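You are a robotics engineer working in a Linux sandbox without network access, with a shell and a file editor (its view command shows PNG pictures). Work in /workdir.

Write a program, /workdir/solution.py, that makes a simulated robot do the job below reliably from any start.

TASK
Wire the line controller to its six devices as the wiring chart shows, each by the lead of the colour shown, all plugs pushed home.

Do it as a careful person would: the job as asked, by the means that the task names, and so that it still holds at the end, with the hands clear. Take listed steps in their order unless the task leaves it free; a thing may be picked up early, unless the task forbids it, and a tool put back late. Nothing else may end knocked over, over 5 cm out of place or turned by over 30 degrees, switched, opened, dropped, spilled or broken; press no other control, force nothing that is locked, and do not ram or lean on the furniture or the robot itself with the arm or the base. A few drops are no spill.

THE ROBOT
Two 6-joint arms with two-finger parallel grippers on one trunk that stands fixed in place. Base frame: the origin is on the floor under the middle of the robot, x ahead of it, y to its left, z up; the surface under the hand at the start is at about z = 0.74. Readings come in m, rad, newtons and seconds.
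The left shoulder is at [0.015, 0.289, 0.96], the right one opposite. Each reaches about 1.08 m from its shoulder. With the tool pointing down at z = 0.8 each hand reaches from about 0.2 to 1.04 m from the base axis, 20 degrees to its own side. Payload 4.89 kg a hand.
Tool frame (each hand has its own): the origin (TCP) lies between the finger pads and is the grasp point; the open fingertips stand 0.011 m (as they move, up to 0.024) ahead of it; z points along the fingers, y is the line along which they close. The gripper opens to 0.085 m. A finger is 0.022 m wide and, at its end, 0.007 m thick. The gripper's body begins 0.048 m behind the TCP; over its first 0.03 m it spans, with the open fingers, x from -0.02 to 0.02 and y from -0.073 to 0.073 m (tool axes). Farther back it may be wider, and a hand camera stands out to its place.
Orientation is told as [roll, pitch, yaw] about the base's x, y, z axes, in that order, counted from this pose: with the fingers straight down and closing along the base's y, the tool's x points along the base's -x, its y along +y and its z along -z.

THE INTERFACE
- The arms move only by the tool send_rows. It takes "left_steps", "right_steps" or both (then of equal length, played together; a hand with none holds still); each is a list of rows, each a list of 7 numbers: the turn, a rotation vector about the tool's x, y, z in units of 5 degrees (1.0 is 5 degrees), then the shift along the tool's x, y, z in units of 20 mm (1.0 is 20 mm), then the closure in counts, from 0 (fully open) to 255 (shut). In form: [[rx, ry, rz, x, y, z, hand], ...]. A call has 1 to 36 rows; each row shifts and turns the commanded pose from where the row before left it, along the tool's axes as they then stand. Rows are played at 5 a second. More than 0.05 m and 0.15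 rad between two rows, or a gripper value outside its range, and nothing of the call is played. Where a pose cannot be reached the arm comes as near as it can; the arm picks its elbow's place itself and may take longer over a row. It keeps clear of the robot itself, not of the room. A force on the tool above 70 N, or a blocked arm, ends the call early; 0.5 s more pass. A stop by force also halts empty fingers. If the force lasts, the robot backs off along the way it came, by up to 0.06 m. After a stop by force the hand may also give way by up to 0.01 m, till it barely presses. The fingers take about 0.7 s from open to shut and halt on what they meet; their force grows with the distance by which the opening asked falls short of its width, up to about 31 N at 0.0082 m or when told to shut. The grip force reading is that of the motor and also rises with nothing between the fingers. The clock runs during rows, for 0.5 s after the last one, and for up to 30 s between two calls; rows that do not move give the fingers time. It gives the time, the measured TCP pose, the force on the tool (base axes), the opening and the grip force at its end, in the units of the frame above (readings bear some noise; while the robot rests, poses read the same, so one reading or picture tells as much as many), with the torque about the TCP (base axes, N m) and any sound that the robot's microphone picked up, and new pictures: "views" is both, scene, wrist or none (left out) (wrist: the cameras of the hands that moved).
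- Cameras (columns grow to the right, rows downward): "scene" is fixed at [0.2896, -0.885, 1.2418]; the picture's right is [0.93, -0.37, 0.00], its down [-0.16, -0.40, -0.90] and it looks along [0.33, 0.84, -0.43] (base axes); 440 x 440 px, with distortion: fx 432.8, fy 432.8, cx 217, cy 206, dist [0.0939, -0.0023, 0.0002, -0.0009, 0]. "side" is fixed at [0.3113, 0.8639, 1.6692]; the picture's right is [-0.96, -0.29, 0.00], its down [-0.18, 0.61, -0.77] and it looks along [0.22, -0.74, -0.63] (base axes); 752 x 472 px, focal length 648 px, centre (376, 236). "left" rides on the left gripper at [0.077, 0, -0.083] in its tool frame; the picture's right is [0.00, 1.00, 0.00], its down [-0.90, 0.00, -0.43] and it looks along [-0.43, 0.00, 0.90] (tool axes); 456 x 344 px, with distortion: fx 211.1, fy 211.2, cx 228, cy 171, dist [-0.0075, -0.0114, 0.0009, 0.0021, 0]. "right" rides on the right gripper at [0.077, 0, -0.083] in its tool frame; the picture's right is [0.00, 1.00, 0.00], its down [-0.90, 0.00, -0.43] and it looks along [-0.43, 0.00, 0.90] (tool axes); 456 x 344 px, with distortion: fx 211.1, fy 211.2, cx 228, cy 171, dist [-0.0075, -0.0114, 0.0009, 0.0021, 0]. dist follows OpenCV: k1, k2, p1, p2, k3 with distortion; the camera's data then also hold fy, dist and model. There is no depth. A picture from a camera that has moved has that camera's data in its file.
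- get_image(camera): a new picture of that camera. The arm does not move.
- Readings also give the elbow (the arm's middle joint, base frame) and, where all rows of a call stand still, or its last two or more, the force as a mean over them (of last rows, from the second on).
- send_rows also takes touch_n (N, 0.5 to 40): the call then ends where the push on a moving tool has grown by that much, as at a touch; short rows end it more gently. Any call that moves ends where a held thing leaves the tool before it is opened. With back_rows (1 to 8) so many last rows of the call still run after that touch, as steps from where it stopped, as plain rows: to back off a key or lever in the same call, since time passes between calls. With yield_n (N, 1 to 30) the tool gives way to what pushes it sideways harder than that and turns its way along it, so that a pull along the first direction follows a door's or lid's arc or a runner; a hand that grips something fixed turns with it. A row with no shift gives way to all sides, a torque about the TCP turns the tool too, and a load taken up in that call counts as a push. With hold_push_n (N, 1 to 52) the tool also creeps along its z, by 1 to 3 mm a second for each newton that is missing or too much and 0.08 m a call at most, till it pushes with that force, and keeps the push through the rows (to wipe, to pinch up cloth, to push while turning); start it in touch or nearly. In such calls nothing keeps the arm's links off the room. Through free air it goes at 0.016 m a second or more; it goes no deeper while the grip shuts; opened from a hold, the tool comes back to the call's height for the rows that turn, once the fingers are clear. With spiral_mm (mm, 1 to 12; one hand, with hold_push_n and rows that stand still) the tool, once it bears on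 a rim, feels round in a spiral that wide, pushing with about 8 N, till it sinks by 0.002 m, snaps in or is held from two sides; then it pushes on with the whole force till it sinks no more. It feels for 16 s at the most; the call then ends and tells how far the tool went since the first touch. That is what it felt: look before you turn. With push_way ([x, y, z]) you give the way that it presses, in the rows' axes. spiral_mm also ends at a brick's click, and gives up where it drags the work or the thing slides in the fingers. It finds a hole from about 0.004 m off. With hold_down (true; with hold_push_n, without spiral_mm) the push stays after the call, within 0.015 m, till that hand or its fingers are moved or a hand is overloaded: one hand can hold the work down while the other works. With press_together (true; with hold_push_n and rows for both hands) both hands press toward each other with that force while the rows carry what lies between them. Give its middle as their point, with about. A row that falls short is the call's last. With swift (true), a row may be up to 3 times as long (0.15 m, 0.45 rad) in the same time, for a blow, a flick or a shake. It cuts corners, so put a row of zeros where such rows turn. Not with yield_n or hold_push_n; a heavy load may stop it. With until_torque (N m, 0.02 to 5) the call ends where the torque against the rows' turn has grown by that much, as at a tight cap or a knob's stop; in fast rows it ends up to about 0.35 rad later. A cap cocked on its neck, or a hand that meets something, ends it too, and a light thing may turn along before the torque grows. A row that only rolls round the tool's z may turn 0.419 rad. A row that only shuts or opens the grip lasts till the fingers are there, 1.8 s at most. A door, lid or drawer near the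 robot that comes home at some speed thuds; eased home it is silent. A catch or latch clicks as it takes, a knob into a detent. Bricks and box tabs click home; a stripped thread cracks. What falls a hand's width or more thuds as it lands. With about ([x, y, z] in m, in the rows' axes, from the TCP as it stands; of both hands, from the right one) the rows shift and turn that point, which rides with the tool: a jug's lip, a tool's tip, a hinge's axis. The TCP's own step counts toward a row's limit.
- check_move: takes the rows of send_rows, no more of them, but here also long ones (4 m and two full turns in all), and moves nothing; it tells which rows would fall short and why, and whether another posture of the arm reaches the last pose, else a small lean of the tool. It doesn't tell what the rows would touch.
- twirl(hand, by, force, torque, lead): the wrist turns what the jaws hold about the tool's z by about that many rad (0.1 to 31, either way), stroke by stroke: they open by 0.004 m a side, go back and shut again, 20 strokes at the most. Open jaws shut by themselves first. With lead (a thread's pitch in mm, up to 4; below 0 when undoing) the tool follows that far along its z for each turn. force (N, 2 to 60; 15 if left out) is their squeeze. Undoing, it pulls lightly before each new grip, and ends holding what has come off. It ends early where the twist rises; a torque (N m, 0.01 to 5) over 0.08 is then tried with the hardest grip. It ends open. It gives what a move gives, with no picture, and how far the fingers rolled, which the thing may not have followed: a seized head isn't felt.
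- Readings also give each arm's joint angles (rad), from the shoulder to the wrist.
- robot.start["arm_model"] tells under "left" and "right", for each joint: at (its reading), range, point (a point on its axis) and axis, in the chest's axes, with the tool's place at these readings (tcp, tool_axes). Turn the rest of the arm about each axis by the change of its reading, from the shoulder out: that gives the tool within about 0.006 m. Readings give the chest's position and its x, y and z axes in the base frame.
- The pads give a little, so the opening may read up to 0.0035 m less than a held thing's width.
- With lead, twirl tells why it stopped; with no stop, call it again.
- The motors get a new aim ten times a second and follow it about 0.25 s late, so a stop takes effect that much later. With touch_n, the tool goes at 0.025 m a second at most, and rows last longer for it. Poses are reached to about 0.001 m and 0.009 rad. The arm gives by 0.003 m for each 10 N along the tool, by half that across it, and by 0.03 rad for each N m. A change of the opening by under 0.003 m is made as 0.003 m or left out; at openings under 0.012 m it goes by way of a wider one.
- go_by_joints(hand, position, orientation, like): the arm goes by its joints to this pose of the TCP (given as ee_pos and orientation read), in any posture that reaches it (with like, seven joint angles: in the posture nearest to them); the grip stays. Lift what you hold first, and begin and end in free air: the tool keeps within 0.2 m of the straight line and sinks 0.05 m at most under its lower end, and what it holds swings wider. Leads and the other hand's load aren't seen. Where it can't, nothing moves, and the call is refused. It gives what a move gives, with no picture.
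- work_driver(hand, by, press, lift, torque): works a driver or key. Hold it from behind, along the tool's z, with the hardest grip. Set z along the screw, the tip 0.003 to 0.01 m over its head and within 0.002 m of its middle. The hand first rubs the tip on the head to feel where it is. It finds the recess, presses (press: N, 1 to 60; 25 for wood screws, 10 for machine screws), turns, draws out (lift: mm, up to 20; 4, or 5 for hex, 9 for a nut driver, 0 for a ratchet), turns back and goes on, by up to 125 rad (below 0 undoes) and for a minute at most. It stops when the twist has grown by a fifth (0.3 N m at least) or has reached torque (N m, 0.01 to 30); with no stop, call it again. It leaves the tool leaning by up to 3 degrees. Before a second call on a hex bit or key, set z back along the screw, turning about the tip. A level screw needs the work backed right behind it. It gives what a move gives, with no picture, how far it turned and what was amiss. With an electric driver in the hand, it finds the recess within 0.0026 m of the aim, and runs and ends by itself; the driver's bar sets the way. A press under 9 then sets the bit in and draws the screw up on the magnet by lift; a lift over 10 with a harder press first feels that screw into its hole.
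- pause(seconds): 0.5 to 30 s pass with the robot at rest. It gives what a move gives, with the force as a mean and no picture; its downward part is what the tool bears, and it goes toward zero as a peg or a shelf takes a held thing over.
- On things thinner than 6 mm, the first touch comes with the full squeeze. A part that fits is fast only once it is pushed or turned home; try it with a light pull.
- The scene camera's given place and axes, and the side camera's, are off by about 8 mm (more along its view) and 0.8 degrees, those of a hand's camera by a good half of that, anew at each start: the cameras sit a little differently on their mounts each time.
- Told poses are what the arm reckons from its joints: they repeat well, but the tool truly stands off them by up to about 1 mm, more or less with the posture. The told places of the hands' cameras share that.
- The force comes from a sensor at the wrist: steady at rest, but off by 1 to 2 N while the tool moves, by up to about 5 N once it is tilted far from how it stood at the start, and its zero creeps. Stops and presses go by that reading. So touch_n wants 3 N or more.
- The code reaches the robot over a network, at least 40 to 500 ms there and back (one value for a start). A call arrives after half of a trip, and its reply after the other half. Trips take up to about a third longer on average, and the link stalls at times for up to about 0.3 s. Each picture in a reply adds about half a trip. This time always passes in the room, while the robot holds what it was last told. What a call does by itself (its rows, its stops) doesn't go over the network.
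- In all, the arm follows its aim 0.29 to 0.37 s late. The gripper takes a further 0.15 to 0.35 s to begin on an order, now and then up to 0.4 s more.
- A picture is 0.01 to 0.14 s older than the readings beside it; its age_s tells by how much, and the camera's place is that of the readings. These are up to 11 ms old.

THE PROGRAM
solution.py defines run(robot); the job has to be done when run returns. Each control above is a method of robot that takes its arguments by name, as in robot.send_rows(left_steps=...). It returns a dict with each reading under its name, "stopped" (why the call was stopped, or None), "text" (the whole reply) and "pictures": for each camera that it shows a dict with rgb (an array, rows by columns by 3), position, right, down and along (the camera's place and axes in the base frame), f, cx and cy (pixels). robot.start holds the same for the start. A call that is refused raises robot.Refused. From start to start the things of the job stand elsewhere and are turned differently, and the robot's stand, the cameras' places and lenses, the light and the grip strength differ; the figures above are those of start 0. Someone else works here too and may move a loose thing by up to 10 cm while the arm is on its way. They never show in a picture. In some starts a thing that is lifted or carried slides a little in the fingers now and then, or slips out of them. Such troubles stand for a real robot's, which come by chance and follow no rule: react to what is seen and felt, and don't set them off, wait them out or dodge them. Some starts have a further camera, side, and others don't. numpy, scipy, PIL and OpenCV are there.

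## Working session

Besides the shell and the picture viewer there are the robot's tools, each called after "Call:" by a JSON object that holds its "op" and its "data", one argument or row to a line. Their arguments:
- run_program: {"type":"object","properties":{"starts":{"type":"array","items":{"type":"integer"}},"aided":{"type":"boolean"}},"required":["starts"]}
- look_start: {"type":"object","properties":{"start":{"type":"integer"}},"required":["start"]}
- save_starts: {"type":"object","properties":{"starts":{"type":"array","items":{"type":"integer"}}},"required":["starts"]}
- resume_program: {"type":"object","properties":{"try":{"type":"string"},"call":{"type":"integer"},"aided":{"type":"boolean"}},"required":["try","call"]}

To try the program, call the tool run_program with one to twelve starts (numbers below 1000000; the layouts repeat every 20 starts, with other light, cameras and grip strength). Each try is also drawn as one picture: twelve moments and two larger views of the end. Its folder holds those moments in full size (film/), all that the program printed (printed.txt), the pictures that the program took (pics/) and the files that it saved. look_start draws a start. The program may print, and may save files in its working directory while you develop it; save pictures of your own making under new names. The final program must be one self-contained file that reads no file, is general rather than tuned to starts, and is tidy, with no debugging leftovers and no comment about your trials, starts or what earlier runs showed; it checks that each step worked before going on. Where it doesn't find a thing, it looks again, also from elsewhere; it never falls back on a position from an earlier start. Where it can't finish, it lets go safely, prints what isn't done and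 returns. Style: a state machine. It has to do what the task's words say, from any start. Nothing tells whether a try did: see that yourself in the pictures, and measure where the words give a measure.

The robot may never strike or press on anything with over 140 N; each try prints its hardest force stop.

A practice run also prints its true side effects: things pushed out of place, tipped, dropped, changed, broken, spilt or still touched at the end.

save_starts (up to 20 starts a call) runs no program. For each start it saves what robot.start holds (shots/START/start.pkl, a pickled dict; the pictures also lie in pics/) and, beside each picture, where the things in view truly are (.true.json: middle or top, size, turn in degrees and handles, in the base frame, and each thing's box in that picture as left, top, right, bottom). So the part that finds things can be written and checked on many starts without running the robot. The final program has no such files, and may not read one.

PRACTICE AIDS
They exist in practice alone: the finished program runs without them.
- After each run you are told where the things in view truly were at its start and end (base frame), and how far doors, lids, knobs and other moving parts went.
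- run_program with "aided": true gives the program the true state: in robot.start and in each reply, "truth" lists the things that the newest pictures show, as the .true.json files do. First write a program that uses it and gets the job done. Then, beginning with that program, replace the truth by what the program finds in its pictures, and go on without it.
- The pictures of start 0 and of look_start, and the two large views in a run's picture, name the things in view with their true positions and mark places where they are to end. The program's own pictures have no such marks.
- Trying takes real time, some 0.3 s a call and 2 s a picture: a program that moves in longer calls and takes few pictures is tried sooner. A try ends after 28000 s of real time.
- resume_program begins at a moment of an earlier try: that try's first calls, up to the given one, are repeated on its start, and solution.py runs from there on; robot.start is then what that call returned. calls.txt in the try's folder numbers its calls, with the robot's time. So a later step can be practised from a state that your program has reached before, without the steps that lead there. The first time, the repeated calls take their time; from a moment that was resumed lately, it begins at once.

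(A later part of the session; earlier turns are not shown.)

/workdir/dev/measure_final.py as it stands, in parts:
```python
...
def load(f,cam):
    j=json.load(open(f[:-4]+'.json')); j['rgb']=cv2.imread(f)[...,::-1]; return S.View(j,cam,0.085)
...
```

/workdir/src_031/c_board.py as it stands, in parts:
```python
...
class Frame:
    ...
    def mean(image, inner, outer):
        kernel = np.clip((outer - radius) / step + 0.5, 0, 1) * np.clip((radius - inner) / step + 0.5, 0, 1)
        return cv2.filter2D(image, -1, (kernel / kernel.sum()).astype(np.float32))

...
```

Call:
{"op": "save_starts", "data": {
  "starts": [520,521,522,523,524,525,526,527,528,529,530,531,532,533,534,535,536,537,538,539]
}}

```text
shots/520: start.pkl, pics/000_scene.true.json, pics/000_right.true.json, pics/000_left.true.json, pics/000_side.true.json
shots/521: start.pkl, pics/000_scene.true.json, pics/000_right.true.json, pics/000_left.true.json, pics/000_side.true.json
shots/522: start.pkl, pics/000_scene.true.json, pics/000_right.true.json, pics/000_left.true.json, pics/000_side.true.json
shots/523: start.pkl, pics/000_scene.true.json, pics/000_right.true.json, pics/000_left.true.json, pics/000_side.true.json
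shots/524: start.pkl, pics/000_scene.true.json, pics/000_right.true.json, pics/000_left.true.json, pics/000_side.true.json
shots/525: start.pkl, pics/000_scene.true.json, pics/000_right.true.json, pics/000_left.true.json, pics/000_side.true.json
shots/526: start.pkl, pics/000_scene.true.json, pics/000_right.true.json, pics/000_left.true.json, pics/000_side.true.json
shots/527: start.pkl, pics/000_scene.true.json, pics/000_right.true.json, pics/000_left.true.json, pics/000_side.true.json
shots/528: start.pkl, pics/000_scene.true.json, pics/000_right.true.json, pics/000_left.true.json, pics/000_side.true.json
shots/529: start.pkl, pics/000_scene.true.json, pics/000_right.true.json, pics/000_left.true.json, pics/000_side.true.json
shots/530: start.pkl, pics/000_scene.true.json, pics/000_right.true.json, pics/000_left.true.json, pics/000_side.true.json
shots/531: start.pkl, pics/000_scene.true.json, pics/000_right.true.json, pics/000_left.true.json, pics/000_side.true.json
shots/532: start.pkl, pics/000_scene.true.json, pics/000_right.true.json, pics/000_left.true.json, pics/000_side.true.json
shots/533: start.pkl, pics/000_scene.true.json, pics/000_right.true.json, pics/000_left.true.json, pics/000_side.true.json
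shots/534: start.pkl, pics/000_scene.true.json, pics/000_right.true.json, pics/000_left.true.json, pics/000_side.true.json
shots/535: start.pkl, pics/000_scene.true.json, pics/000_right.true.json, pics/000_left.true.json, pics/000_side.true.json
shots/536: start.pkl, pics/000_scene.true.json, pics/000_right.true.json, pics/000_left.true.json, pics/000_side.true.json
shots/537: start.pkl, pics/000_scene.true.json, pics/000_right.true.json, pics/000_left.true.json, pics/000_side.true.json
shots/538: start.pkl, pics/000_scene.true.json, pics/000_right.true.json, pics/000_left.true.json, pics/000_side.true.json
shots/539: start.pkl, pics/000_scene.true.json, pics/000_right.true.json, pics/000_left.true.json, pics/000_side.true.json
```

Call:
{"op": "save_starts", "data": {
  "starts": [540,541,542,543,544,545,546,547,548,549,550,551,552,553,554,555,556,557,558,559]
}}

```text
shots/540: start.pkl, pics/000_scene.true.json, pics/000_right.true.json, pics/000_left.true.json, pics/000_side.true.json
shots/541: start.pkl, pics/000_scene.true.json, pics/000_right.true.json, pics/000_left.true.json, pics/000_side.true.json
shots/542: start.pkl, pics/000_scene.true.json, pics/000_right.true.json, pics/000_left.true.json, pics/000_side.true.json
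shots/543: start.pkl, pics/000_scene.true.json, pics/000_right.true.json, pics/000_left.true.json, pics/000_side.true.json
shots/544: start.pkl, pics/000_scene.true.json, pics/000_right.true.json, pics/000_left.true.json, pics/000_side.true.json
shots/545: start.pkl, pics/000_scene.true.json, pics/000_right.true.json, pics/000_left.true.json, pics/000_side.true.json
shots/546: start.pkl, pics/000_scene.true.json, pics/000_right.true.json, pics/000_left.true.json, pics/000_side.true.json
shots/547: start.pkl, pics/000_scene.true.json, pics/000_right.true.json, pics/000_left.true.json, pics/000_side.true.json
shots/548: start.pkl, pics/000_scene.true.json, pics/000_right.true.json, pics/000_left.true.json, pics/000_side.true.json
shots/549: start.pkl, pics/000_scene.true.json, pics/000_right.true.json, pics/000_left.true.json, pics/000_side.true.json
shots/550: start.pkl, pics/000_scene.true.json, pics/000_right.true.json, pics/000_left.true.json, pics/000_side.true.json
shots/551: start.pkl, pics/000_scene.true.json, pics/000_right.true.json, pics/000_left.true.json, pics/000_side.true.json
shots/552: start.pkl, pics/000_scene.true.json, pics/000_right.true.json, pics/000_left.true.json, pics/000_side.true.json
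shots/553: start.pkl, pics/000_scene.true.json, pics/000_right.true.json, pics/000_left.true.json, pics/000_side.true.json
shots/554: start.pkl, pics/000_scene.true.json, pics/000_right.true.json, pics/000_left.true.json, pics/000_side.true.json
shots/555: start.pkl, pics/000_scene.true.json, pics/000_right.true.json, pics/000_left.true.json, pics/000_side.true.json
shots/556: start.pkl, pics/000_scene.true.json, pics/000_right.true.json, pics/000_left.true.json, pics/000_side.true.json
shots/557: start.pkl, pics/000_scene.true.json, pics/000_right.true.json, pics/000_left.true.json, pics/000_side.true.json
shots/558: start.pkl, pics/000_scene.true.json, pics/000_right.true.json, pics/000_left.true.json, pics/000_side.true.json
shots/559: start.pkl, pics/000_scene.true.json, pics/000_right.true.json, pics/000_left.true.json, pics/000_side.true.json
```

Call:
{"op": "save_starts", "data": {
  "starts": [572,573,574,575,576,577,578,579,592,593,594,595,596,597,598,599,612,613,614,615]
}}

```text
shots/572: start.pkl, pics/000_scene.true.json, pics/000_right.true.json, pics/000_left.true.json, pics/000_side.true.json
shots/573: start.pkl, pics/000_scene.true.json, pics/000_right.true.json, pics/000_left.true.json, pics/000_side.true.json
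shots/574: start.pkl, pics/000_scene.true.json, pics/000_right.true.json, pics/000_left.true.json, pics/000_side.true.json
shots/575: start.pkl, pics/000_scene.true.json, pics/000_right.true.json, pics/000_left.true.json, pics/000_side.true.json
shots/576: start.pkl, pics/000_scene.true.json, pics/000_right.true.json, pics/000_left.true.json, pics/000_side.true.json
shots/577: start.pkl, pics/000_scene.true.json, pics/000_right.true.json, pics/000_left.true.json, pics/000_side.true.json
shots/578: start.pkl, pics/000_scene.true.json, pics/000_right.true.json, pics/000_left.true.json, pics/000_side.true.json
shots/579: start.pkl, pics/000_scene.true.json, pics/000_right.true.json, pics/000_left.true.json, pics/000_side.true.json
shots/592: start.pkl, pics/000_scene.true.json, pics/000_right.true.json, pics/000_left.true.json, pics/000_side.true.json
shots/593: start.pkl, pics/000_scene.true.json, pics/000_right.true.json, pics/000_left.true.json, pics/000_side.true.json
shots/594: start.pkl, pics/000_scene.true.json, pics/000_right.true.json, pics/000_left.true.json, pics/000_side.true.json
shots/595: start.pkl, pics/000_scene.true.json, pics/000_right.true.json, pics/000_left.true.json, pics/000_side.true.json
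shots/596: start.pkl, pics/000_scene.true.json, pics/000_right.true.json, pics/000_left.true.json, pics/000_side.true.json
shots/597: start.pkl, pics/000_scene.true.json, pics/000_right.true.json, pics/000_left.true.json, pics/000_side.true.json
shots/598: start.pkl, pics/000_scene.true.json, pics/000_right.true.json, pics/000_left.true.json, pics/000_side.true.json
shots/599: start.pkl, pics/000_scene.true.json, pics/000_right.true.json, pics/000_left.true.json, pics/000_side.true.json
shots/612: start.pkl, pics/000_scene.true.json, pics/000_right.true.json, pics/000_left.true.json, pics/000_side.true.json
shots/613: start.pkl, pics/000_scene.true.json, pics/000_right.true.json, pics/000_left.true.json, pics/000_side.true.json
shots/614: start.pkl, pics/000_scene.true.json, pics/000_right.true.json, pics/000_left.true.json, pics/000_side.true.json
shots/615: start.pkl, pics/000_scene.true.json, pics/000_right.true.json, pics/000_left.true.json, pics/000_side.true.json
```

```bash
cd /workdir; cat > dev/light.py <<'E'
import glob,cv2,numpy as np,re
def stat(f):
    im=cv2.imread(f)[...,::-1].astype(np.float32); r,g,b=np.moveaxis(im,-1,0)
    m=((g-r)/(g+10)>0.35)&((g-b)/(g+10)>0.02)&(g>50)
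    m=cv2.erode(m.astype(np.uint8),np.ones((7,7),np.uint8))>0
    if m.sum()<2000: return [np.nan]*5
    lap=np.abs(g-cv2.GaussianBlur(g,(0,0),1.5))
    e=cv2.Sobel(g,cv2.CV_32F,1,0); eb=cv2.Sobel(cv2.GaussianBlur(g,(0,0),1.5),cv2.CV_32F,1,0)
    return [np.percentile(g[m],60),np.median(r[m]/g[m]),np.median(b[m]/g[m]),lap[m].mean(),np.percentile(abs(e),99.7)/np.percentile(abs(eb),99.7)]
def table(ds): return {d:np.array([stat(f'{d}/pics/000_{h}.png') for h in ('left','right')]) for d in ds}
old=table(sorted(glob.glob('runs/027_*')+glob.glob('runs/03[01]_*')))
new=table([d for d in sorted(glob.glob('shots/*')) if int(d[6:])>=500])
O=np.concatenate(list(old.values())); N=np.concatenate(list(new.values()))
np.set_printoptions(precision=3,suppress=True,linewidth=150)
print('level r/g b/g noise sharp')
print('run  min',np.nanmin(O,0),'max',np.nanmax(O,0)); print('new  min',np.nanmin(N,0),'max',np.nanmax(N,0))
for k,name in enumerate(['level','r/g','b/g','noise','sharp']):
    it=sorted((v[h,k],d[6:]+'lr'[h]) for d,v in new.items() for h in (0,1) if not np.isnan(v[h,k]))
    print(name,'low',[(n,round(float(x),2)) for x,n in it[:4]],'high',[(n,round(float(x),2)) for x,n in it[-4:]])
E
python dev/light.py
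```

```text
level r/g b/g noise sharp
run  min [85.     0.237  0.8    0.624  1.55 ] max [197.      0.345   0.918   2.042   2.253]
new  min [91.     0.127  0.767  0.634  1.464] max [188.      0.338   0.96    1.99    2.33 ]
level low [('502l', 91.0), ('574l', 105.0), ('524r', 106.0), ('529r', 107.0)] high [('521r', 178.0), ('506l', 180.0), ('513r', 188.0), ('536l', 188.0)]
r/g low [('500r', 0.13), ('533l', 0.25), ('548l', 0.25), ('548r', 0.25)] high [('578l', 0.33), ('599l', 0.34), ('552r', 0.34), ('522l', 0.34)]
b/g low [('578l', 0.77), ('522r', 0.78), ('597l', 0.78), ('553r', 0.78)] high [('540r', 0.92), ('533l', 0.93), ('544l', 0.94), ('500r', 0.96)]
noise low [('526r', 0.63), ('510r', 0.64), ('543r', 0.64), ('529r', 0.66)] high [('513l', 1.89), ('553l', 1.91), ('577l', 1.94), ('548l', 1.99)]
sharp low [('528l', 1.46), ('579r', 1.51), ('527r', 1.51), ('539r', 1.52)] high [('524l', 2.26), ('531l', 2.27), ('551l', 2.28), ('551r', 2.33)]
```

```bash
cd /workdir; python dev/fuzz.py 2 | tail -3 | cut -c1-200; awk 'length>120' solution.py | wc -l; sed -n 1,22p solution.py; rm -rf src_032; cp -r src src_032; cp solution.py tmp/final_032.py
```

```text
0 0 809 ['12 of 12 plugs have snapped home and are seen in their sockets']
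1 0.15 1014 ['12 of 12 plugs have snapped home and are seen in their sockets']
{}
0
"""Wire the line controller to its six devices as the chart shows.

The hand cameras find the board, read the chart and find the leads. Every plug is taken off the bench
with the hand leaning 45 degrees over its cord, so that a quarter turn of the wrist stands it upright;
it is then pushed into its socket until it snaps. A plug that cannot be taken so is laid out anew first.
At the end the plugs are looked over, and one that is seen to stand high in its socket is pressed again.

The states are methods of Job. For each plug they run: next_plug, find_plug, take_plug, carry_to_device
or carry_to_port, line_up, sweep, push_in, press_home, leave_plug. The others deal with what goes amiss.
"""
import contextlib
import copy
from statistics import median_low

import cv2
import numpy as np
from scipy.optimize import least_squares, linear_sum_assignment
from scipy.spatial.transform import Rotation

HANDS = ('left', 'right')
SIDE = {'left': 1, 'right': -1}
UP = np.array([0.0, 0.0, 1.0])
```

Call:
{"op": "run_program", "data": {
  "starts": [500,502,513,524,528,536,552,574,577,578,579,595]
}}

```text
start 500: the program ran to its end; ended at 1325 s after 563 calls; force stops 0; side effects: none; picture: runs/036_start500/film.png
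truly, at the start (base frame, m): red lead middle [0.868, 0.185, 0.743]; red plug middle [0.759, 0.222, 0.746], turned -101.0 degrees; red plug middle [0.753, 0.191, 0.746], turned -101.0 degrees; white lead middle [0.793, -0.413, 0.743]; white plug middle [0.681, -0.404, 0.746], turned -89.0 degrees; white plug middle [0.68, -0.423, 0.746], turned -92.0 degrees; blue lead middle [0.623, -0.052, 0.767]; blue plug middle [0.515, -0.037, 0.746], turned -88.0 degrees; blue plug middle [0.516, -0.068, 0.746], turned -88.0 degrees; yellow lead middle [0.621, -0.422, 0.743]; yellow plug middle [0.519, -0.37, 0.746], turned -84.0 degrees; yellow plug middle [0.522, -0.402, 0.746], turned -84.0 degrees; purple lead middle [0.799, 0.102, 0.743]; purple plug middle [0.691, 0.139, 0.746], turned -101.0 degrees; purple plug middle [0.685, 0.107, 0.746], turned -101.0 degrees; orange lead middle [0.716, -0.364, 0.743]
truly, at the end (base frame, m): red lead middle [0.793, -0.06, 0.811]; red plug middle [0.799, -0.034, 0.802], turned -64.0 degrees; red plug middle [0.679, -0.108, 0.788], turned -66.0 degrees; white lead middle [0.772, 0.005, 0.829]; white plug middle [0.799, -0.075, 0.802], turned -101.0 degrees; white plug middle [0.679, -0.002, 0.788], turned -63.0 degrees; blue lead middle [0.761, -0.125, 0.823]; blue plug middle [0.799, -0.115, 0.802], turned -78.0 degrees; blue plug middle [0.679, -0.214, 0.788], turned -82.0 degrees; yellow lead middle [0.776, -0.054, 0.833]; yellow plug middle [0.799, -0.155, 0.802], turned 100.0 degrees; yellow plug middle [0.679, -0.055, 0.788], turned -64.0 degrees; purple lead middle [0.794, -0.22, 0.813]; purple plug middle [0.799, -0.195, 0.802], turned -43.0 degrees; purple plug middle [0.679, -0.267, 0.788], turned -65.0 degrees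; orange lead middle [0.763, -0.157, 0.826]
chart: port 1 red to device 3, port 2 white to device 1, port 3 blue to device 5, port 4 yellow to device 2, port 5 purple to device 6, port 6 orange to device 4
unsure: the blue lead snapped into its port, but was not seen there afterwards
11 of 12 plugs have snapped home and are seen in their sockets

start 502: the program ran to its end; ended at 1110 s after 484 calls; force stops 1, the hardest at 70 N; side effects: none; picture: runs/036_start502/film.png
truly, at the start (base frame, m): red lead middle [0.528, 0.233, 0.743]; red plug middle [0.416, 0.207, 0.746], turned -69.0 degrees; red plug middle [0.428, 0.177, 0.746], turned -69.0 degrees; white lead middle [0.531, -0.234, 0.764]; white plug middle [0.424, -0.239, 0.746], turned -82.0 degrees; white plug middle [0.429, -0.271, 0.746], turned -82.0 degrees; blue lead middle [0.545, 0.044, 0.775]; blue plug middle [0.445, 0.074, 0.746], turned -95.0 degrees; blue plug middle [0.443, 0.043, 0.746], turned -95.0 degrees; yellow lead middle [0.726, -0.404, 0.743]; yellow plug middle [0.616, -0.436, 0.746], turned -66.0 degrees; yellow plug middle [0.629, -0.465, 0.746], turned -66.0 degrees; purple lead middle [0.622, 0.122, 0.743]; purple plug middle [0.512, 0.154, 0.746], turned -99.0 degrees; purple plug middle [0.508, 0.123, 0.746], turned -99.0 degrees; orange lead middle [0.694, -0.293, 0.743]
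truly, at the end (base frame, m): red lead middle [0.682, -0.018, 0.812]; red plug middle [0.579, -0.058, 0.788], turned -133.0 degrees; red plug middle [0.699, 0.016, 0.802], turned 82.0 degrees; white lead middle [0.656, 0.054, 0.824]; white plug middle [0.699, -0.025, 0.802], turned -62.0 degrees; white plug middle [0.579, 0.048, 0.788], turned -100.0 degrees; blue lead middle [0.66, -0.145, 0.813]; blue plug middle [0.699, -0.065, 0.802], turned -41.0 degrees; blue plug middle [0.579, -0.165, 0.788], turned -149.0 degrees; yellow lead middle [0.671, -0.015, 0.844]; yellow plug middle [0.699, -0.105, 0.802], turned -78.0 degrees; yellow plug middle [0.579, -0.006, 0.788], turned -82.0 degrees; purple lead middle [0.679, -0.179, 0.811]; purple plug middle [0.579, -0.217, 0.788], turned -116.0 degrees; purple plug middle [0.699, -0.145, 0.802], turned 119.0 degrees; orange lead middle [0.661, -0.111, 0.823]
chart: port 1 red to device 3, port 2 white to device 1, port 3 blue to device 5, port 4 yellow to device 2, port 5 purple to device 6, port 6 orange to device 4
mishap: stopped in row 12 (left hand): the force on the tool passed its limit at 70 N (the readings are from after the stop); the commanded pose is now the measured one
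12 of 12 plugs have snapped home and are seen in their sockets

start 513: the program ran to its end; ended at 1473 s after 697 calls; force stops 0; side effects: none; picture: runs/036_start513/film.png
truly, at the start (base frame, m): red lead middle [0.588, 0.243, 0.743]; red plug middle [0.474, 0.256, 0.746], turned -89.0 degrees; red plug middle [0.475, 0.224, 0.746], turned -89.0 degrees; white lead middle [0.57, -0.225, 0.765]; white plug middle [0.468, -0.262, 0.746], turned -56.0 degrees; white plug middle [0.486, -0.288, 0.746], turned -56.0 degrees; blue lead middle [0.593, 0.048, 0.762]; blue plug middle [0.492, 0.053, 0.746], turned -89.0 degrees; blue plug middle [0.492, 0.022, 0.746], turned -92.0 degrees; yellow lead middle [0.677, -0.341, 0.744]; yellow plug middle [0.562, -0.381, 0.746], turned -64.0 degrees; yellow plug middle [0.594, -0.407, 0.746], turned -67.0 degrees; purple lead middle [0.747, 0.234, 0.743]; purple plug middle [0.639, 0.195, 0.746], turned -62.0 degrees; purple plug middle [0.654, 0.167, 0.746], turned -62.0 degrees; orange lead middle [0.694, -0.309, 0.743]
truly, at the end (base frame, m): red lead middle [0.688, 0.034, 0.818]; red plug middle [0.749, 0.015, 0.802], turned 156.0 degrees; red plug middle [0.629, -0.058, 0.788], turned -133.0 degrees; white lead middle [0.725, 0.063, 0.816]; white plug middle [0.629, 0.048, 0.788], turned -65.0 degrees; white plug middle [0.749, -0.025, 0.802], turned 30.0 degrees; blue lead middle [0.721, -0.137, 0.81]; blue plug middle [0.629, -0.165, 0.788], turned -96.0 degrees; blue plug middle [0.749, -0.066, 0.802], turned 66.0 degrees; yellow lead middle [0.723, -0.014, 0.839]; yellow plug middle [0.749, -0.104, 0.802], turned -71.0 degrees; yellow plug middle [0.629, -0.006, 0.788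], turned -83.0 degrees; purple lead middle [0.731, -0.164, 0.815]; purple plug middle [0.629, -0.217, 0.788], turned -116.0 degrees; purple plug middle [0.75, -0.143, 0.804], turned 46.0 degrees; orange lead middle [0.539, -0.109, 0.773]
chart: port 1 red to device 3, port 2 white to device 1, port 3 blue to device 5, port 4 yellow to device 2, port 5 purple to device 6, port 6 orange to device 4
unsure: the purple lead snapped into its port, but was not seen there afterwards
not done: the orange lead is not in its port
10 of 12 plugs have snapped home and are seen in their sockets

start 524: the program ran to its end; ended at 1275 s after 600 calls; force stops 0; side effects: none; picture: runs/036_start524/film.png
truly, at the start (base frame, m): red lead middle [0.551, 0.165, 0.743]; red plug middle [0.46, 0.157, 0.746], turned -118.0 degrees; red plug middle [0.445, 0.129, 0.746], turned -118.0 degrees; white lead middle [0.758, -0.324, 0.743]; white plug middle [0.644, -0.331, 0.746], turned -79.0 degrees; white plug middle [0.65, -0.363, 0.746], turned -79.0 degrees; blue lead middle [0.57, 0.074, 0.766]; blue plug middle [0.473, 0.026, 0.746], turned -51.0 degrees; blue plug middle [0.493, 0.001, 0.746], turned -51.0 degrees; yellow lead middle [0.788, -0.422, 0.743]; yellow plug middle [0.677, -0.398, 0.746], turned -94.0 degrees; yellow plug middle [0.674, -0.43, 0.746], turned -94.0 degrees; purple lead middle [0.643, 0.114, 0.743]; purple plug middle [0.53, 0.133, 0.746], turned -92.0 degrees; purple plug middle [0.529, 0.102, 0.746], turned -92.0 degrees; orange lead middle [0.568, -0.283, 0.744]
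truly, at the end (base frame, m): red lead middle [0.701, 0.024, 0.792]; red plug middle [0.629, -0.058, 0.788], turned -29.0 degrees; red plug middle [0.749, 0.015, 0.802], turned -168.0 degrees; white lead middle [0.724, 0.053, 0.819]; white plug middle [0.749, -0.025, 0.802], turned -58.0 degrees; white plug middle [0.629, 0.048, 0.788], turned -65.0 degrees; blue lead middle [0.728, -0.078, 0.814]; blue plug middle [0.629, -0.165, 0.788], turned -62.0 degrees; blue plug middle [0.749, -0.065, 0.802], turned 64.0 degrees; yellow lead middle [0.718, -0.013, 0.839]; yellow plug middle [0.749, -0.105, 0.802], turned -59.0 degrees; yellow plug middle [0.629, -0.005, 0.788], turned -83.0 degrees; purple lead middle [0.664, -0.134, 0.817]; purple plug middle [0.749, -0.145, 0.802], turned 173.0 degrees; purple plug middle [0.629, -0.217, 0.788], turned 83.0 degrees; orange lead middle [0.718, -0.136, 0.826]
chart: port 1 red to device 3, port 2 white to device 1, port 3 blue to device 5, port 4 yellow to device 2, port 5 purple to device 6, port 6 orange to device 4
12 of 12 plugs have snapped home and are seen in their sockets

start 528: the program ran to its end; ended at 1330 s after 562 calls; force stops 0; side effects: none; picture: runs/036_start528/film.png
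truly, at the start (base frame, m): red lead middle [0.549, 0.355, 0.743]; red plug middle [0.439, 0.323, 0.746], turned -66.0 degrees; red plug middle [0.452, 0.293, 0.746], turned -66.0 degrees; white lead middle [0.754, -0.25, 0.743]; white plug middle [0.64, -0.242, 0.746], turned -86.0 degrees; white plug middle [0.642, -0.274, 0.746], turned -86.0 degrees; blue lead middle [0.651, 0.234, 0.745]; blue plug middle [0.532, 0.237, 0.746], turned -87.0 degrees; blue plug middle [0.544, 0.214, 0.746], turned -86.0 degrees; yellow lead middle [0.567, -0.319, 0.743]; yellow plug middle [0.471, -0.256, 0.746], turned -115.0 degrees; yellow plug middle [0.457, -0.285, 0.746], turned -115.0 degrees; purple lead middle [0.555, 0.21, 0.743]; purple plug middle [0.441, 0.194, 0.746], turned -72.0 degrees; purple plug middle [0.453, 0.163, 0.746], turned -80.0 degrees; orange lead middle [0.541, -0.141, 0.744]
truly, at the end (base frame, m): red lead middle [0.689, 0.129, 0.817]; red plug middle [0.749, 0.115, 0.802], turned 172.0 degrees; red plug middle [0.629, 0.042, 0.788], turned -133.0 degrees; white lead middle [0.727, 0.126, 0.829]; white plug middle [0.629, 0.147, 0.789], turned -58.0 degrees; white plug middle [0.749, 0.075, 0.802], turned -169.0 degrees; blue lead middle [0.715, -0.018, 0.82]; blue plug middle [0.629, -0.064, 0.788], turned -43.0 degrees; blue plug middle [0.749, 0.035, 0.802], turned -168.0 degrees; yellow lead middle [0.728, 0.05, 0.827]; yellow plug middle [0.629, 0.094, 0.788], turned -64.0 degrees; yellow plug middle [0.749, -0.005, 0.802], turned 156.0 degrees; purple lead middle [0.729, -0.077, 0.811]; purple plug middle [0.629, -0.117, 0.788], turned -115.0 degrees; purple plug middle [0.749, -0.045, 0.802], turned 104.0 degrees; orange lead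 middle [0.718, -0.054, 0.829]
chart: port 1 red to device 3, port 2 white to device 1, port 3 blue to device 5, port 4 yellow to device 2, port 5 purple to device 6, port 6 orange to device 4
unsure: the purple lead snapped into its port, but was not seen there afterwards
11 of 12 plugs have snapped home and are seen in their sockets

start 536: the program ran to its end; ended at 556 s after 261 calls; force stops 0; side effects: none; picture: runs/036_start536/film.png
truly, at the start (base frame, m): red lead middle [0.627, 0.382, 0.743]; red plug middle [0.514, 0.399, 0.746], turned -90.0 degrees; red plug middle [0.513, 0.367, 0.746], turned -90.0 degrees; white lead middle [0.661, -0.175, 0.743]; white plug middle [0.547, -0.172, 0.746], turned -58.0 degrees; white plug middle [0.563, -0.199, 0.746], turned -58.0 degrees; blue lead middle [0.592, 0.229, 0.743]; blue plug middle [0.52, 0.195, 0.746], turned -108.0 degrees; blue plug middle [0.511, 0.165, 0.746], turned -108.0 degrees; yellow lead middle [0.806, -0.338, 0.743]; yellow plug middle [0.718, -0.266, 0.746], turned -121.0 degrees; yellow plug middle [0.701, -0.293, 0.746], turned -121.0 degrees; purple lead middle [0.644, 0.328, 0.743]; purple plug middle [0.529, 0.335, 0.746], turned -86.0 degrees; purple plug middle [0.532, 0.303, 0.746], turned -86.0 degrees; orange lead middle [0.627, -0.105, 0.744]
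truly, at the end (base frame, m): red lead middle [0.755, 0.171, 0.799]; red plug middle [0.679, 0.092, 0.788], turned -120.0 degrees; red plug middle [0.799, 0.165, 0.802], turned -9.0 degrees; white lead middle [0.503, -0.028, 0.747]; white plug middle [0.5, 0.067, 0.746], turned 91.0 degrees; white plug middle [0.492, -0.196, 0.746], turned -13.0 degrees; blue lead middle [0.581, 0.471, 0.737]; blue plug middle [0.75, 0.446, 0.746], turned -58.0 degrees; blue plug middle [0.417, 0.425, 0.746], turned 157.0 degrees; yellow lead middle [0.806, -0.338, 0.743]; yellow plug middle [0.718, -0.266, 0.746], turned -121.0 degrees; yellow plug middle [0.701, -0.293, 0.746], turned -121.0 degrees; purple lead middle [0.644, 0.328, 0.743]; purple plug middle [0.529, 0.335, 0.746], turned -86.0 degrees; purple plug middle [0.532, 0.303, 0.746], turned -86.0 degrees; orange lead middle [0.627, -0.105, 0.744]
chart: port 1 red to device 3, port 2 white to device 1, port 3 blue to device 5, port 4 yellow to device 2, port 5 purple to device 6, port 6 orange to device 4
mishap: the right hand fell short
mishap: the right hand fell short
mishap: the right hand fell short
mishap: the right hand fell short
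mishap: the right hand fell short
mishap: the right hand fell short
mishap: the right hand fell short
mishap: the right hand fell short
mishap: the right hand fell short
mishap: the right hand fell short
mishap: the right hand fell short
mishap: the right hand fell short
mishap: the right hand fell short
mishap: the right hand fell short
mishap: the right hand fell short
mishap: the right hand fell short
mishap: the right hand fell short
mishap: the right hand fell short
mishap: the right hand fell short
mishap: the right hand fell short
mishap: the right hand fell short
mishap: the right hand fell short
mishap: the right hand fell short
mishap: the right hand fell short
mishap: the right hand fell short
mishap: the right hand fell short
mishap: the right hand fell short
mishap: the right hand fell short
mishap: the right hand fell short
mishap: the right hand fell short
mishap: the right hand fell short
mishap: the right hand fell short
mishap: the right hand fell short
mishap: the right hand fell short
mishap: the right hand fell short
mishap: the right hand fell short
mishap: the right hand fell short
mishap: the right hand fell short
mishap: the right hand fell short
mishap: the right hand fell short
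mishap: the right hand fell short
giving up: the hands could not move freely
unsure: the red lead snapped into its device, but was not seen there afterwards
unsure: the red lead snapped into its port, but was not seen there afterwards
unsure: the white lead snapped into its device, but was not seen there afterwards
not done: the white lead is not in its port
not done: the blue lead is not in its device
not done: the blue lead is not in its port
not done: the yellow lead is not in its device
not done: the yellow lead is not in its port
not done: the purple lead is not in its device
not done: the purple lead is not in its port
not done: the orange lead is not in its device
not done: the orange lead is not in its port
0 of 12 plugs have snapped home and are seen in their sockets

start 552: the program ran to its end; ended at 2090 s after 966 calls; force stops 0; side effects: none; picture: runs/036_start552/film.png
truly, at the start (base frame, m): red lead middle [0.822, 0.39, 0.743]; red plug middle [0.712, 0.358, 0.746], turned -66.0 degrees; red plug middle [0.725, 0.329, 0.746], turned -66.0 degrees; white lead middle [0.667, -0.258, 0.743]; white plug middle [0.553, -0.244, 0.746], turned -89.0 degrees; white plug middle [0.554, -0.276, 0.746], turned -89.0 degrees; blue lead middle [0.612, 0.051, 0.776]; blue plug middle [0.543, 0.132, 0.746], turned -125.0 degrees; blue plug middle [0.525, 0.106, 0.746], turned -125.0 degrees; yellow lead middle [0.807, -0.295, 0.743]; yellow plug middle [0.696, -0.322, 0.746], turned -68.0 degrees; yellow plug middle [0.708, -0.352, 0.746], turned -68.0 degrees; purple lead middle [0.718, 0.218, 0.743]; purple plug middle [0.605, 0.235, 0.746], turned -90.0 degrees; purple plug middle [0.605, 0.203, 0.746], turned -90.0 degrees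; orange lead middle [0.631, -0.156, 0.744]
truly, at the end (base frame, m): red lead middle [0.756, 0.121, 0.799]; red plug middle [0.679, 0.042, 0.789], turned -124.0 degrees; red plug middle [0.799, 0.115, 0.802], turned -8.0 degrees; white lead middle [0.703, 0.09, 0.827]; white plug middle [0.678, 0.147, 0.789], turned -117.0 degrees; white plug middle [0.798, 0.075, 0.802], turned 139.0 degrees; blue lead middle [0.779, -0.025, 0.812]; blue plug middle [0.68, -0.064, 0.789], turned -163.0 degrees; blue plug middle [0.799, 0.035, 0.802], turned 29.0 degrees; yellow lead middle [0.777, 0.074, 0.824]; yellow plug middle [0.68, 0.094, 0.788], turned -65.0 degrees; yellow plug middle [0.799, -0.005, 0.802], turned -151.0 degrees; purple lead middle [0.773, -0.064, 0.813]; purple plug middle [0.679, -0.117, 0.788], turned -97.0 degrees; purple plug middle [0.799, -0.045, 0.802], turned 119.0 degrees; orange lead middle [0.786, -0.031, 0.819]
chart: port 1 red to device 3, port 2 white to device 1, port 3 blue to device 5, port 4 yellow to device 2, port 5 purple to device 6, port 6 orange to device 4
mishap: the right hand fell short
mishap: the right hand fell short
mishap: the right hand fell short
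mishap: the right hand fell short
mishap: the right hand fell short
mishap: the right hand fell short
mishap: stopped in row 3 (right hand): the held thing left the tool; the commanded pose is now the measured one
12 of 12 plugs have snapped home and are seen in their sockets

start 574: the program ran to its end; ended at 1507 s after 615 calls; force stops 0; side effects: none; picture: runs/036_start574/film.png
truly, at the start (base frame, m): red lead middle [0.654, 0.347, 0.743]; red plug middle [0.582, 0.319, 0.746], turned -121.0 degrees; red plug middle [0.566, 0.292, 0.746], turned -121.0 degrees; white lead middle [0.844, -0.21, 0.743]; white plug middle [0.733, -0.186, 0.746], turned -94.0 degrees; white plug middle [0.73, -0.217, 0.746], turned -94.0 degrees; blue lead middle [0.672, 0.283, 0.747]; blue plug middle [0.571, 0.23, 0.746], turned -55.0 degrees; blue plug middle [0.59, 0.204, 0.746], turned -55.0 degrees; yellow lead middle [0.856, -0.331, 0.743]; yellow plug middle [0.747, -0.297, 0.746], turned -99.0 degrees; yellow plug middle [0.742, -0.329, 0.746], turned -99.0 degrees; purple lead middle [0.771, 0.276, 0.743]; purple plug middle [0.674, 0.337, 0.746], turned -115.0 degrees; purple plug middle [0.661, 0.308, 0.746], turned -115.0 degrees; orange lead middle [0.686, -0.119, 0.744]
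truly, at the end (base frame, m): red lead middle [0.791, 0.153, 0.8]; red plug middle [0.73, 0.092, 0.788], turned -133.0 degrees; red plug middle [0.849, 0.165, 0.802], turned -169.0 degrees; white lead middle [0.833, 0.202, 0.808]; white plug middle [0.729, 0.198, 0.788], turned -115.0 degrees; white plug middle [0.849, 0.126, 0.802], turned -7.0 degrees; blue lead middle [0.822, 0.005, 0.817]; blue plug middle [0.849, 0.085, 0.802], turned -25.0 degrees; blue plug middle [0.729, -0.014, 0.788], turned -153.0 degrees; yellow lead middle [0.798, 0.111, 0.886]; yellow plug middle [0.849, 0.045, 0.802], turned 171.0 degrees; yellow plug middle [0.729, 0.145, 0.788], turned -117.0 degrees; purple lead middle [0.819, -0.023, 0.812]; purple plug middle [0.729, -0.067, 0.789], turned -116.0 degrees; purple plug middle [0.849, 0.005, 0.802], turned 137.0 degrees; orange lead middle [0.828, 0.042, 0.853]
chart: port 1 red to device 3, port 2 white to device 1, port 3 blue to device 5, port 4 yellow to device 2, port 5 purple to device 6, port 6 orange to device 4
12 of 12 plugs have snapped home and are seen in their sockets

start 577: the program ran to its end; ended at 1294 s after 577 calls; force stops 0; side effects: none; picture: runs/036_start577/film.png
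truly, at the start (base frame, m): red lead middle [0.899, 0.283, 0.743]; red plug middle [0.788, 0.31, 0.746], turned -95.0 degrees; red plug middle [0.785, 0.278, 0.746], turned -95.0 degrees; white lead middle [0.848, -0.305, 0.743]; white plug middle [0.737, -0.281, 0.746], turned -94.0 degrees; white plug middle [0.734, -0.313, 0.746], turned -94.0 degrees; blue lead middle [0.686, 0.099, 0.763]; blue plug middle [0.583, 0.095, 0.746], turned -85.0 degrees; blue plug middle [0.585, 0.064, 0.746], turned -87.0 degrees; yellow lead middle [0.88, -0.423, 0.743]; yellow plug middle [0.775, -0.379, 0.746], turned -105.0 degrees; yellow plug middle [0.766, -0.41, 0.746], turned -105.0 degrees; purple lead middle [0.698, 0.205, 0.743]; purple plug middle [0.584, 0.196, 0.746], turned -78.0 degrees; purple plug middle [0.591, 0.165, 0.746], turned -78.0 degrees; orange lead middle [0.649, -0.198, 0.744]
truly, at the end (base frame, m): red lead middle [0.828, 0.059, 0.821]; red plug middle [0.849, 0.065, 0.802], turned -99.0 degrees; red plug middle [0.729, -0.008, 0.789], turned -88.0 degrees; white lead middle [0.822, 0.108, 0.833]; white plug middle [0.849, 0.026, 0.802], turned -100.0 degrees; white plug middle [0.729, 0.098, 0.788], turned -57.0 degrees; blue lead middle [0.819, -0.084, 0.808]; blue plug middle [0.729, -0.114, 0.788], turned -81.0 degrees; blue plug middle [0.849, -0.015, 0.802], turned 63.0 degrees; yellow lead middle [0.81, 0.037, 0.827]; yellow plug middle [0.849, -0.054, 0.803], turned -142.0 degrees; yellow plug middle [0.73, 0.045, 0.788], turned -83.0 degrees; purple lead middle [0.826, -0.111, 0.812]; purple plug middle [0.729, -0.167, 0.788], turned -104.0 degrees; purple plug middle [0.849, -0.095, 0.802], turned 114.0 degrees; orange lead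 middle [0.804, -0.051, 0.81]
chart: port 1 red to device 3, port 2 white to device 1, port 3 blue to device 5, port 4 yellow to device 2, port 5 purple to device 6, port 6 orange to device 4
unsure: the blue lead snapped into its port, but was not seen there afterwards
11 of 12 plugs have snapped home and are seen in their sockets

start 578: the program ran to its end; ended at 1009 s after 486 calls; force stops 0; side effects: none; picture: runs/036_start578/film.png
truly, at the start (base frame, m): red lead middle [0.683, 0.294, 0.743]; red plug middle [0.608, 0.369, 0.746], turned -115.0 degrees; red plug middle [0.57, 0.345, 0.746], turned -123.0 degrees; white lead middle [0.736, -0.256, 0.743]; white plug middle [0.623, -0.239, 0.746], turned -91.0 degrees; white plug middle [0.623, -0.271, 0.746], turned -91.0 degrees; blue lead middle [0.675, 0.207, 0.743]; blue plug middle [0.564, 0.235, 0.746], turned -96.0 degrees; blue plug middle [0.56, 0.203, 0.746], turned -96.0 degrees; yellow lead middle [0.658, -0.358, 0.743]; yellow plug middle [0.547, -0.333, 0.746], turned -95.0 degrees; yellow plug middle [0.544, -0.365, 0.746], turned -95.0 degrees; purple lead middle [0.708, 0.249, 0.746]; purple plug middle [0.597, 0.283, 0.746], turned 72.0 degrees; purple plug middle [0.6, 0.252, 0.746], turned 93.0 degrees; orange lead middle [0.619, -0.182, 0.743]
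truly, at the end (base frame, m): red lead middle [0.675, 0.112, 0.877]; red plug middle [0.749, 0.115, 0.802], turned -170.0 degrees; red plug middle [0.629, 0.041, 0.788], turned -114.0 degrees; white lead middle [0.727, 0.137, 0.828]; white plug middle [0.63, 0.148, 0.789], turned -64.0 degrees; white plug middle [0.749, 0.075, 0.802], turned 172.0 degrees; blue lead middle [0.743, -0.02, 0.809]; blue plug middle [0.629, -0.065, 0.788], turned -65.0 degrees; blue plug middle [0.749, 0.035, 0.802], turned -169.0 degrees; yellow lead middle [0.716, 0.088, 0.845]; yellow plug middle [0.63, 0.095, 0.789], turned -64.0 degrees; yellow plug middle [0.749, -0.005, 0.802], turned 138.0 degrees; purple lead middle [0.735, -0.085, 0.812]; purple plug middle [0.629, -0.117, 0.788], turned -117.0 degrees; purple plug middle [0.749, -0.045, 0.802], turned 47.0 degrees; orange lead middle [0.691, -0.029, 0.879]
chart: port 1 red to device 3, port 2 white to device 1, port 3 blue to device 5, port 4 yellow to device 2, port 5 purple to device 6, port 6 orange to device 4
12 of 12 plugs have snapped home and are seen in their sockets

start 579: the program ran to its end; ended at 1175 s after 550 calls; force stops 0; side effects: none; picture: runs/036_start579/film.png
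truly, at the start (base frame, m): red lead middle [0.69, 0.327, 0.743]; red plug middle [0.61, 0.41, 0.746], turned -128.0 degrees; red plug middle [0.591, 0.385, 0.746], turned -128.0 degrees; white lead middle [0.525, -0.154, 0.743]; white plug middle [0.441, -0.084, 0.746], turned -82.0 degrees; white plug middle [0.445, -0.116, 0.746], turned -82.0 degrees; blue lead middle [0.538, 0.198, 0.755]; blue plug middle [0.427, 0.202, 0.746], turned -85.0 degrees; blue plug middle [0.429, 0.171, 0.746], turned -85.0 degrees; yellow lead middle [0.597, -0.337, 0.743]; yellow plug middle [0.503, -0.271, 0.746], turned -118.0 degrees; yellow plug middle [0.489, -0.299, 0.746], turned -118.0 degrees; purple lead middle [0.554, 0.253, 0.748]; purple plug middle [0.452, 0.294, 0.746], turned -114.0 degrees; purple plug middle [0.439, 0.265, 0.746], turned -114.0 degrees; orange lead middle [0.693, -0.161, 0.743]
truly, at the end (base frame, m): red lead middle [0.675, 0.108, 0.812]; red plug middle [0.699, 0.165, 0.803], turned -25.0 degrees; red plug middle [0.579, 0.091, 0.788], turned -115.0 degrees; white lead middle [0.594, 0.138, 0.812]; white plug middle [0.698, 0.125, 0.803], turned 155.0 degrees; white plug middle [0.579, 0.198, 0.789], turned -84.0 degrees; blue lead middle [0.652, 0.083, 0.818]; blue plug middle [0.579, -0.014, 0.788], turned -9.0 degrees; blue plug middle [0.699, 0.085, 0.802], turned 61.0 degrees; yellow lead middle [0.671, 0.135, 0.835]; yellow plug middle [0.699, 0.045, 0.802], turned -62.0 degrees; yellow plug middle [0.579, 0.144, 0.788], turned -83.0 degrees; purple lead middle [0.632, 0.007, 0.806]; purple plug middle [0.699, 0.005, 0.802], turned -26.0 degrees; purple plug middle [0.579, -0.067, 0.788], turned -46.0 degrees; orange lead middle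 [0.667, 0.048, 0.845]
chart: port 1 red to device 3, port 2 white to device 1, port 3 blue to device 5, port 4 yellow to device 2, port 5 purple to device 6, port 6 orange to device 4
12 of 12 plugs have snapped home and are seen in their sockets

start 595: the program ran to its end; ended at 942 s after 461 calls; force stops 0; side effects: none; picture: runs/036_start595/film.png
truly, at the start (base frame, m): red lead middle [0.583, 0.298, 0.743]; red plug middle [0.488, 0.363, 0.746], turned -116.0 degrees; red plug middle [0.474, 0.334, 0.746], turned -116.0 degrees; white lead middle [0.588, -0.212, 0.743]; white plug middle [0.488, -0.157, 0.746], turned -111.0 degrees; white plug middle [0.477, -0.187, 0.746], turned -111.0 degrees; blue lead middle [0.56, 0.22, 0.757]; blue plug middle [0.45, 0.204, 0.746], turned -73.0 degrees; blue plug middle [0.46, 0.173, 0.746], turned -73.0 degrees; yellow lead middle [0.803, -0.337, 0.743]; yellow plug middle [0.691, -0.313, 0.746], turned -94.0 degrees; yellow plug middle [0.689, -0.345, 0.746], turned -94.0 degrees; purple lead middle [0.711, 0.284, 0.743]; purple plug middle [0.617, 0.348, 0.746], turned -116.0 degrees; purple plug middle [0.603, 0.32, 0.746], turned -116.0 degrees; orange lead middle [0.559, -0.108, 0.744]
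truly, at the end (base frame, m): red lead middle [0.708, 0.169, 0.8]; red plug middle [0.629, 0.091, 0.788], turned -132.0 degrees; red plug middle [0.749, 0.165, 0.802], turned -10.0 degrees; white lead middle [0.728, 0.204, 0.824]; white plug middle [0.749, 0.125, 0.802], turned -45.0 degrees; white plug middle [0.629, 0.198, 0.788], turned -60.0 degrees; blue lead middle [0.685, 0.079, 0.798]; blue plug middle [0.629, -0.015, 0.788], turned 6.0 degrees; blue plug middle [0.749, 0.085, 0.802], turned 82.0 degrees; yellow lead middle [0.717, 0.135, 0.828]; yellow plug middle [0.749, 0.045, 0.802], turned -47.0 degrees; yellow plug middle [0.629, 0.144, 0.788], turned -74.0 degrees; purple lead middle [0.721, -0.003, 0.815]; purple plug middle [0.629, -0.067, 0.788], turned -98.0 degrees; purple plug middle [0.749, 0.005, 0.802], turned 82.0 degrees; orange lead middle [0.642, -0.025, 0.822]
chart: port 1 red to device 3, port 2 white to device 1, port 3 blue to device 5, port 4 yellow to device 2, port 5 purple to device 6, port 6 orange to device 4
12 of 12 plugs have snapped home and are seen in their sockets
```

```bash
cd /workdir
cat > dev/story.py <<'E'
"story.py RUN from to : camera poses of the pictures of a run"
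import sys,glob,json,numpy as np
run,a,b=sys.argv[1],int(sys.argv[2]),int(sys.argv[3])
T={int(l.split()[0]):l.split()[1] for l in open(f'/workdir/runs/{run}/calls.txt') if l.split()[0].isdigit()}
for f in sorted(glob.glob(f'/workdir/runs/{run}/pics/*.json')):
    n=int(f.split('/')[-1].split('_')[0])
    if a<=n<=b and n:
        j=json.load(open(f)); R=np.array([j['right'],j['down'],j['along']]).T
        ax=R@np.array([[0,1,0],[-.903,0,-.43],[-.43,0,.903]]); tcp=np.array(j['position'])-ax@[.077,0,-.083]
        print(n,T.get(n),f.split('_')[-1][0],tcp.round(3),'yaw',round(np.degrees(np.arctan2(-ax[0,1],ax[1,1]))),'tilt',round(np.degrees(np.arctan2(ax[2,0],-ax[2,2]))))
E
python dev/story.py 036_start536 60 300; tail -5 runs/036_start536/calls.txt
```

```text
70 144.8 l [0.571 0.179 0.889] yaw -17 tilt 11
72 149.2 l [0.555 0.308 0.884] yaw -17 tilt 0
74 152.1 l [0.51  0.165 0.833] yaw -17 tilt 0
93 200.0 l [0.566 0.398 0.889] yaw -2 tilt 11
95 203.3 l [0.554 0.549 0.872] yaw 1 tilt 45
97 206.8 l [0.558 0.399 0.822] yaw 1 tilt 45
109 232.1 l [0.652 0.11  0.853] yaw -34 tilt -45
130 283.1 r [ 0.483 -0.023  0.89 ] yaw 30 tilt 11
132 288.1 r [0.421 0.121 0.875] yaw 27 tilt 45
134 290.9 r [ 0.489 -0.012  0.825] yaw 27 tilt 45
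143 312.5 r [0.801 0.132 0.87 ] yaw 90 tilt -45
162 358.6 r [ 0.414 -0.237  0.892] yaw 0 tilt 11
164 361.3 r [ 0.435 -0.373  0.875] yaw 11 tilt 45
166 364.0 r [ 0.408 -0.227  0.825] yaw 11 tilt 45
178 388.4 r [0.654 0.178 0.856] yaw 34 tilt -45
196 423.0 r [0.484 0.309 0.892] yaw -30 tilt 11
198 426.7 r [0.428 0.166 0.876] yaw -31 tilt 45
200 430.6 r [0.506 0.296 0.825] yaw -31 tilt 45
257 543.9 s send_rows
258 547.9 s send_rows
259 550.0 s send_rows
260 551.6 s send_rows
261 556.1 s send_rows
```

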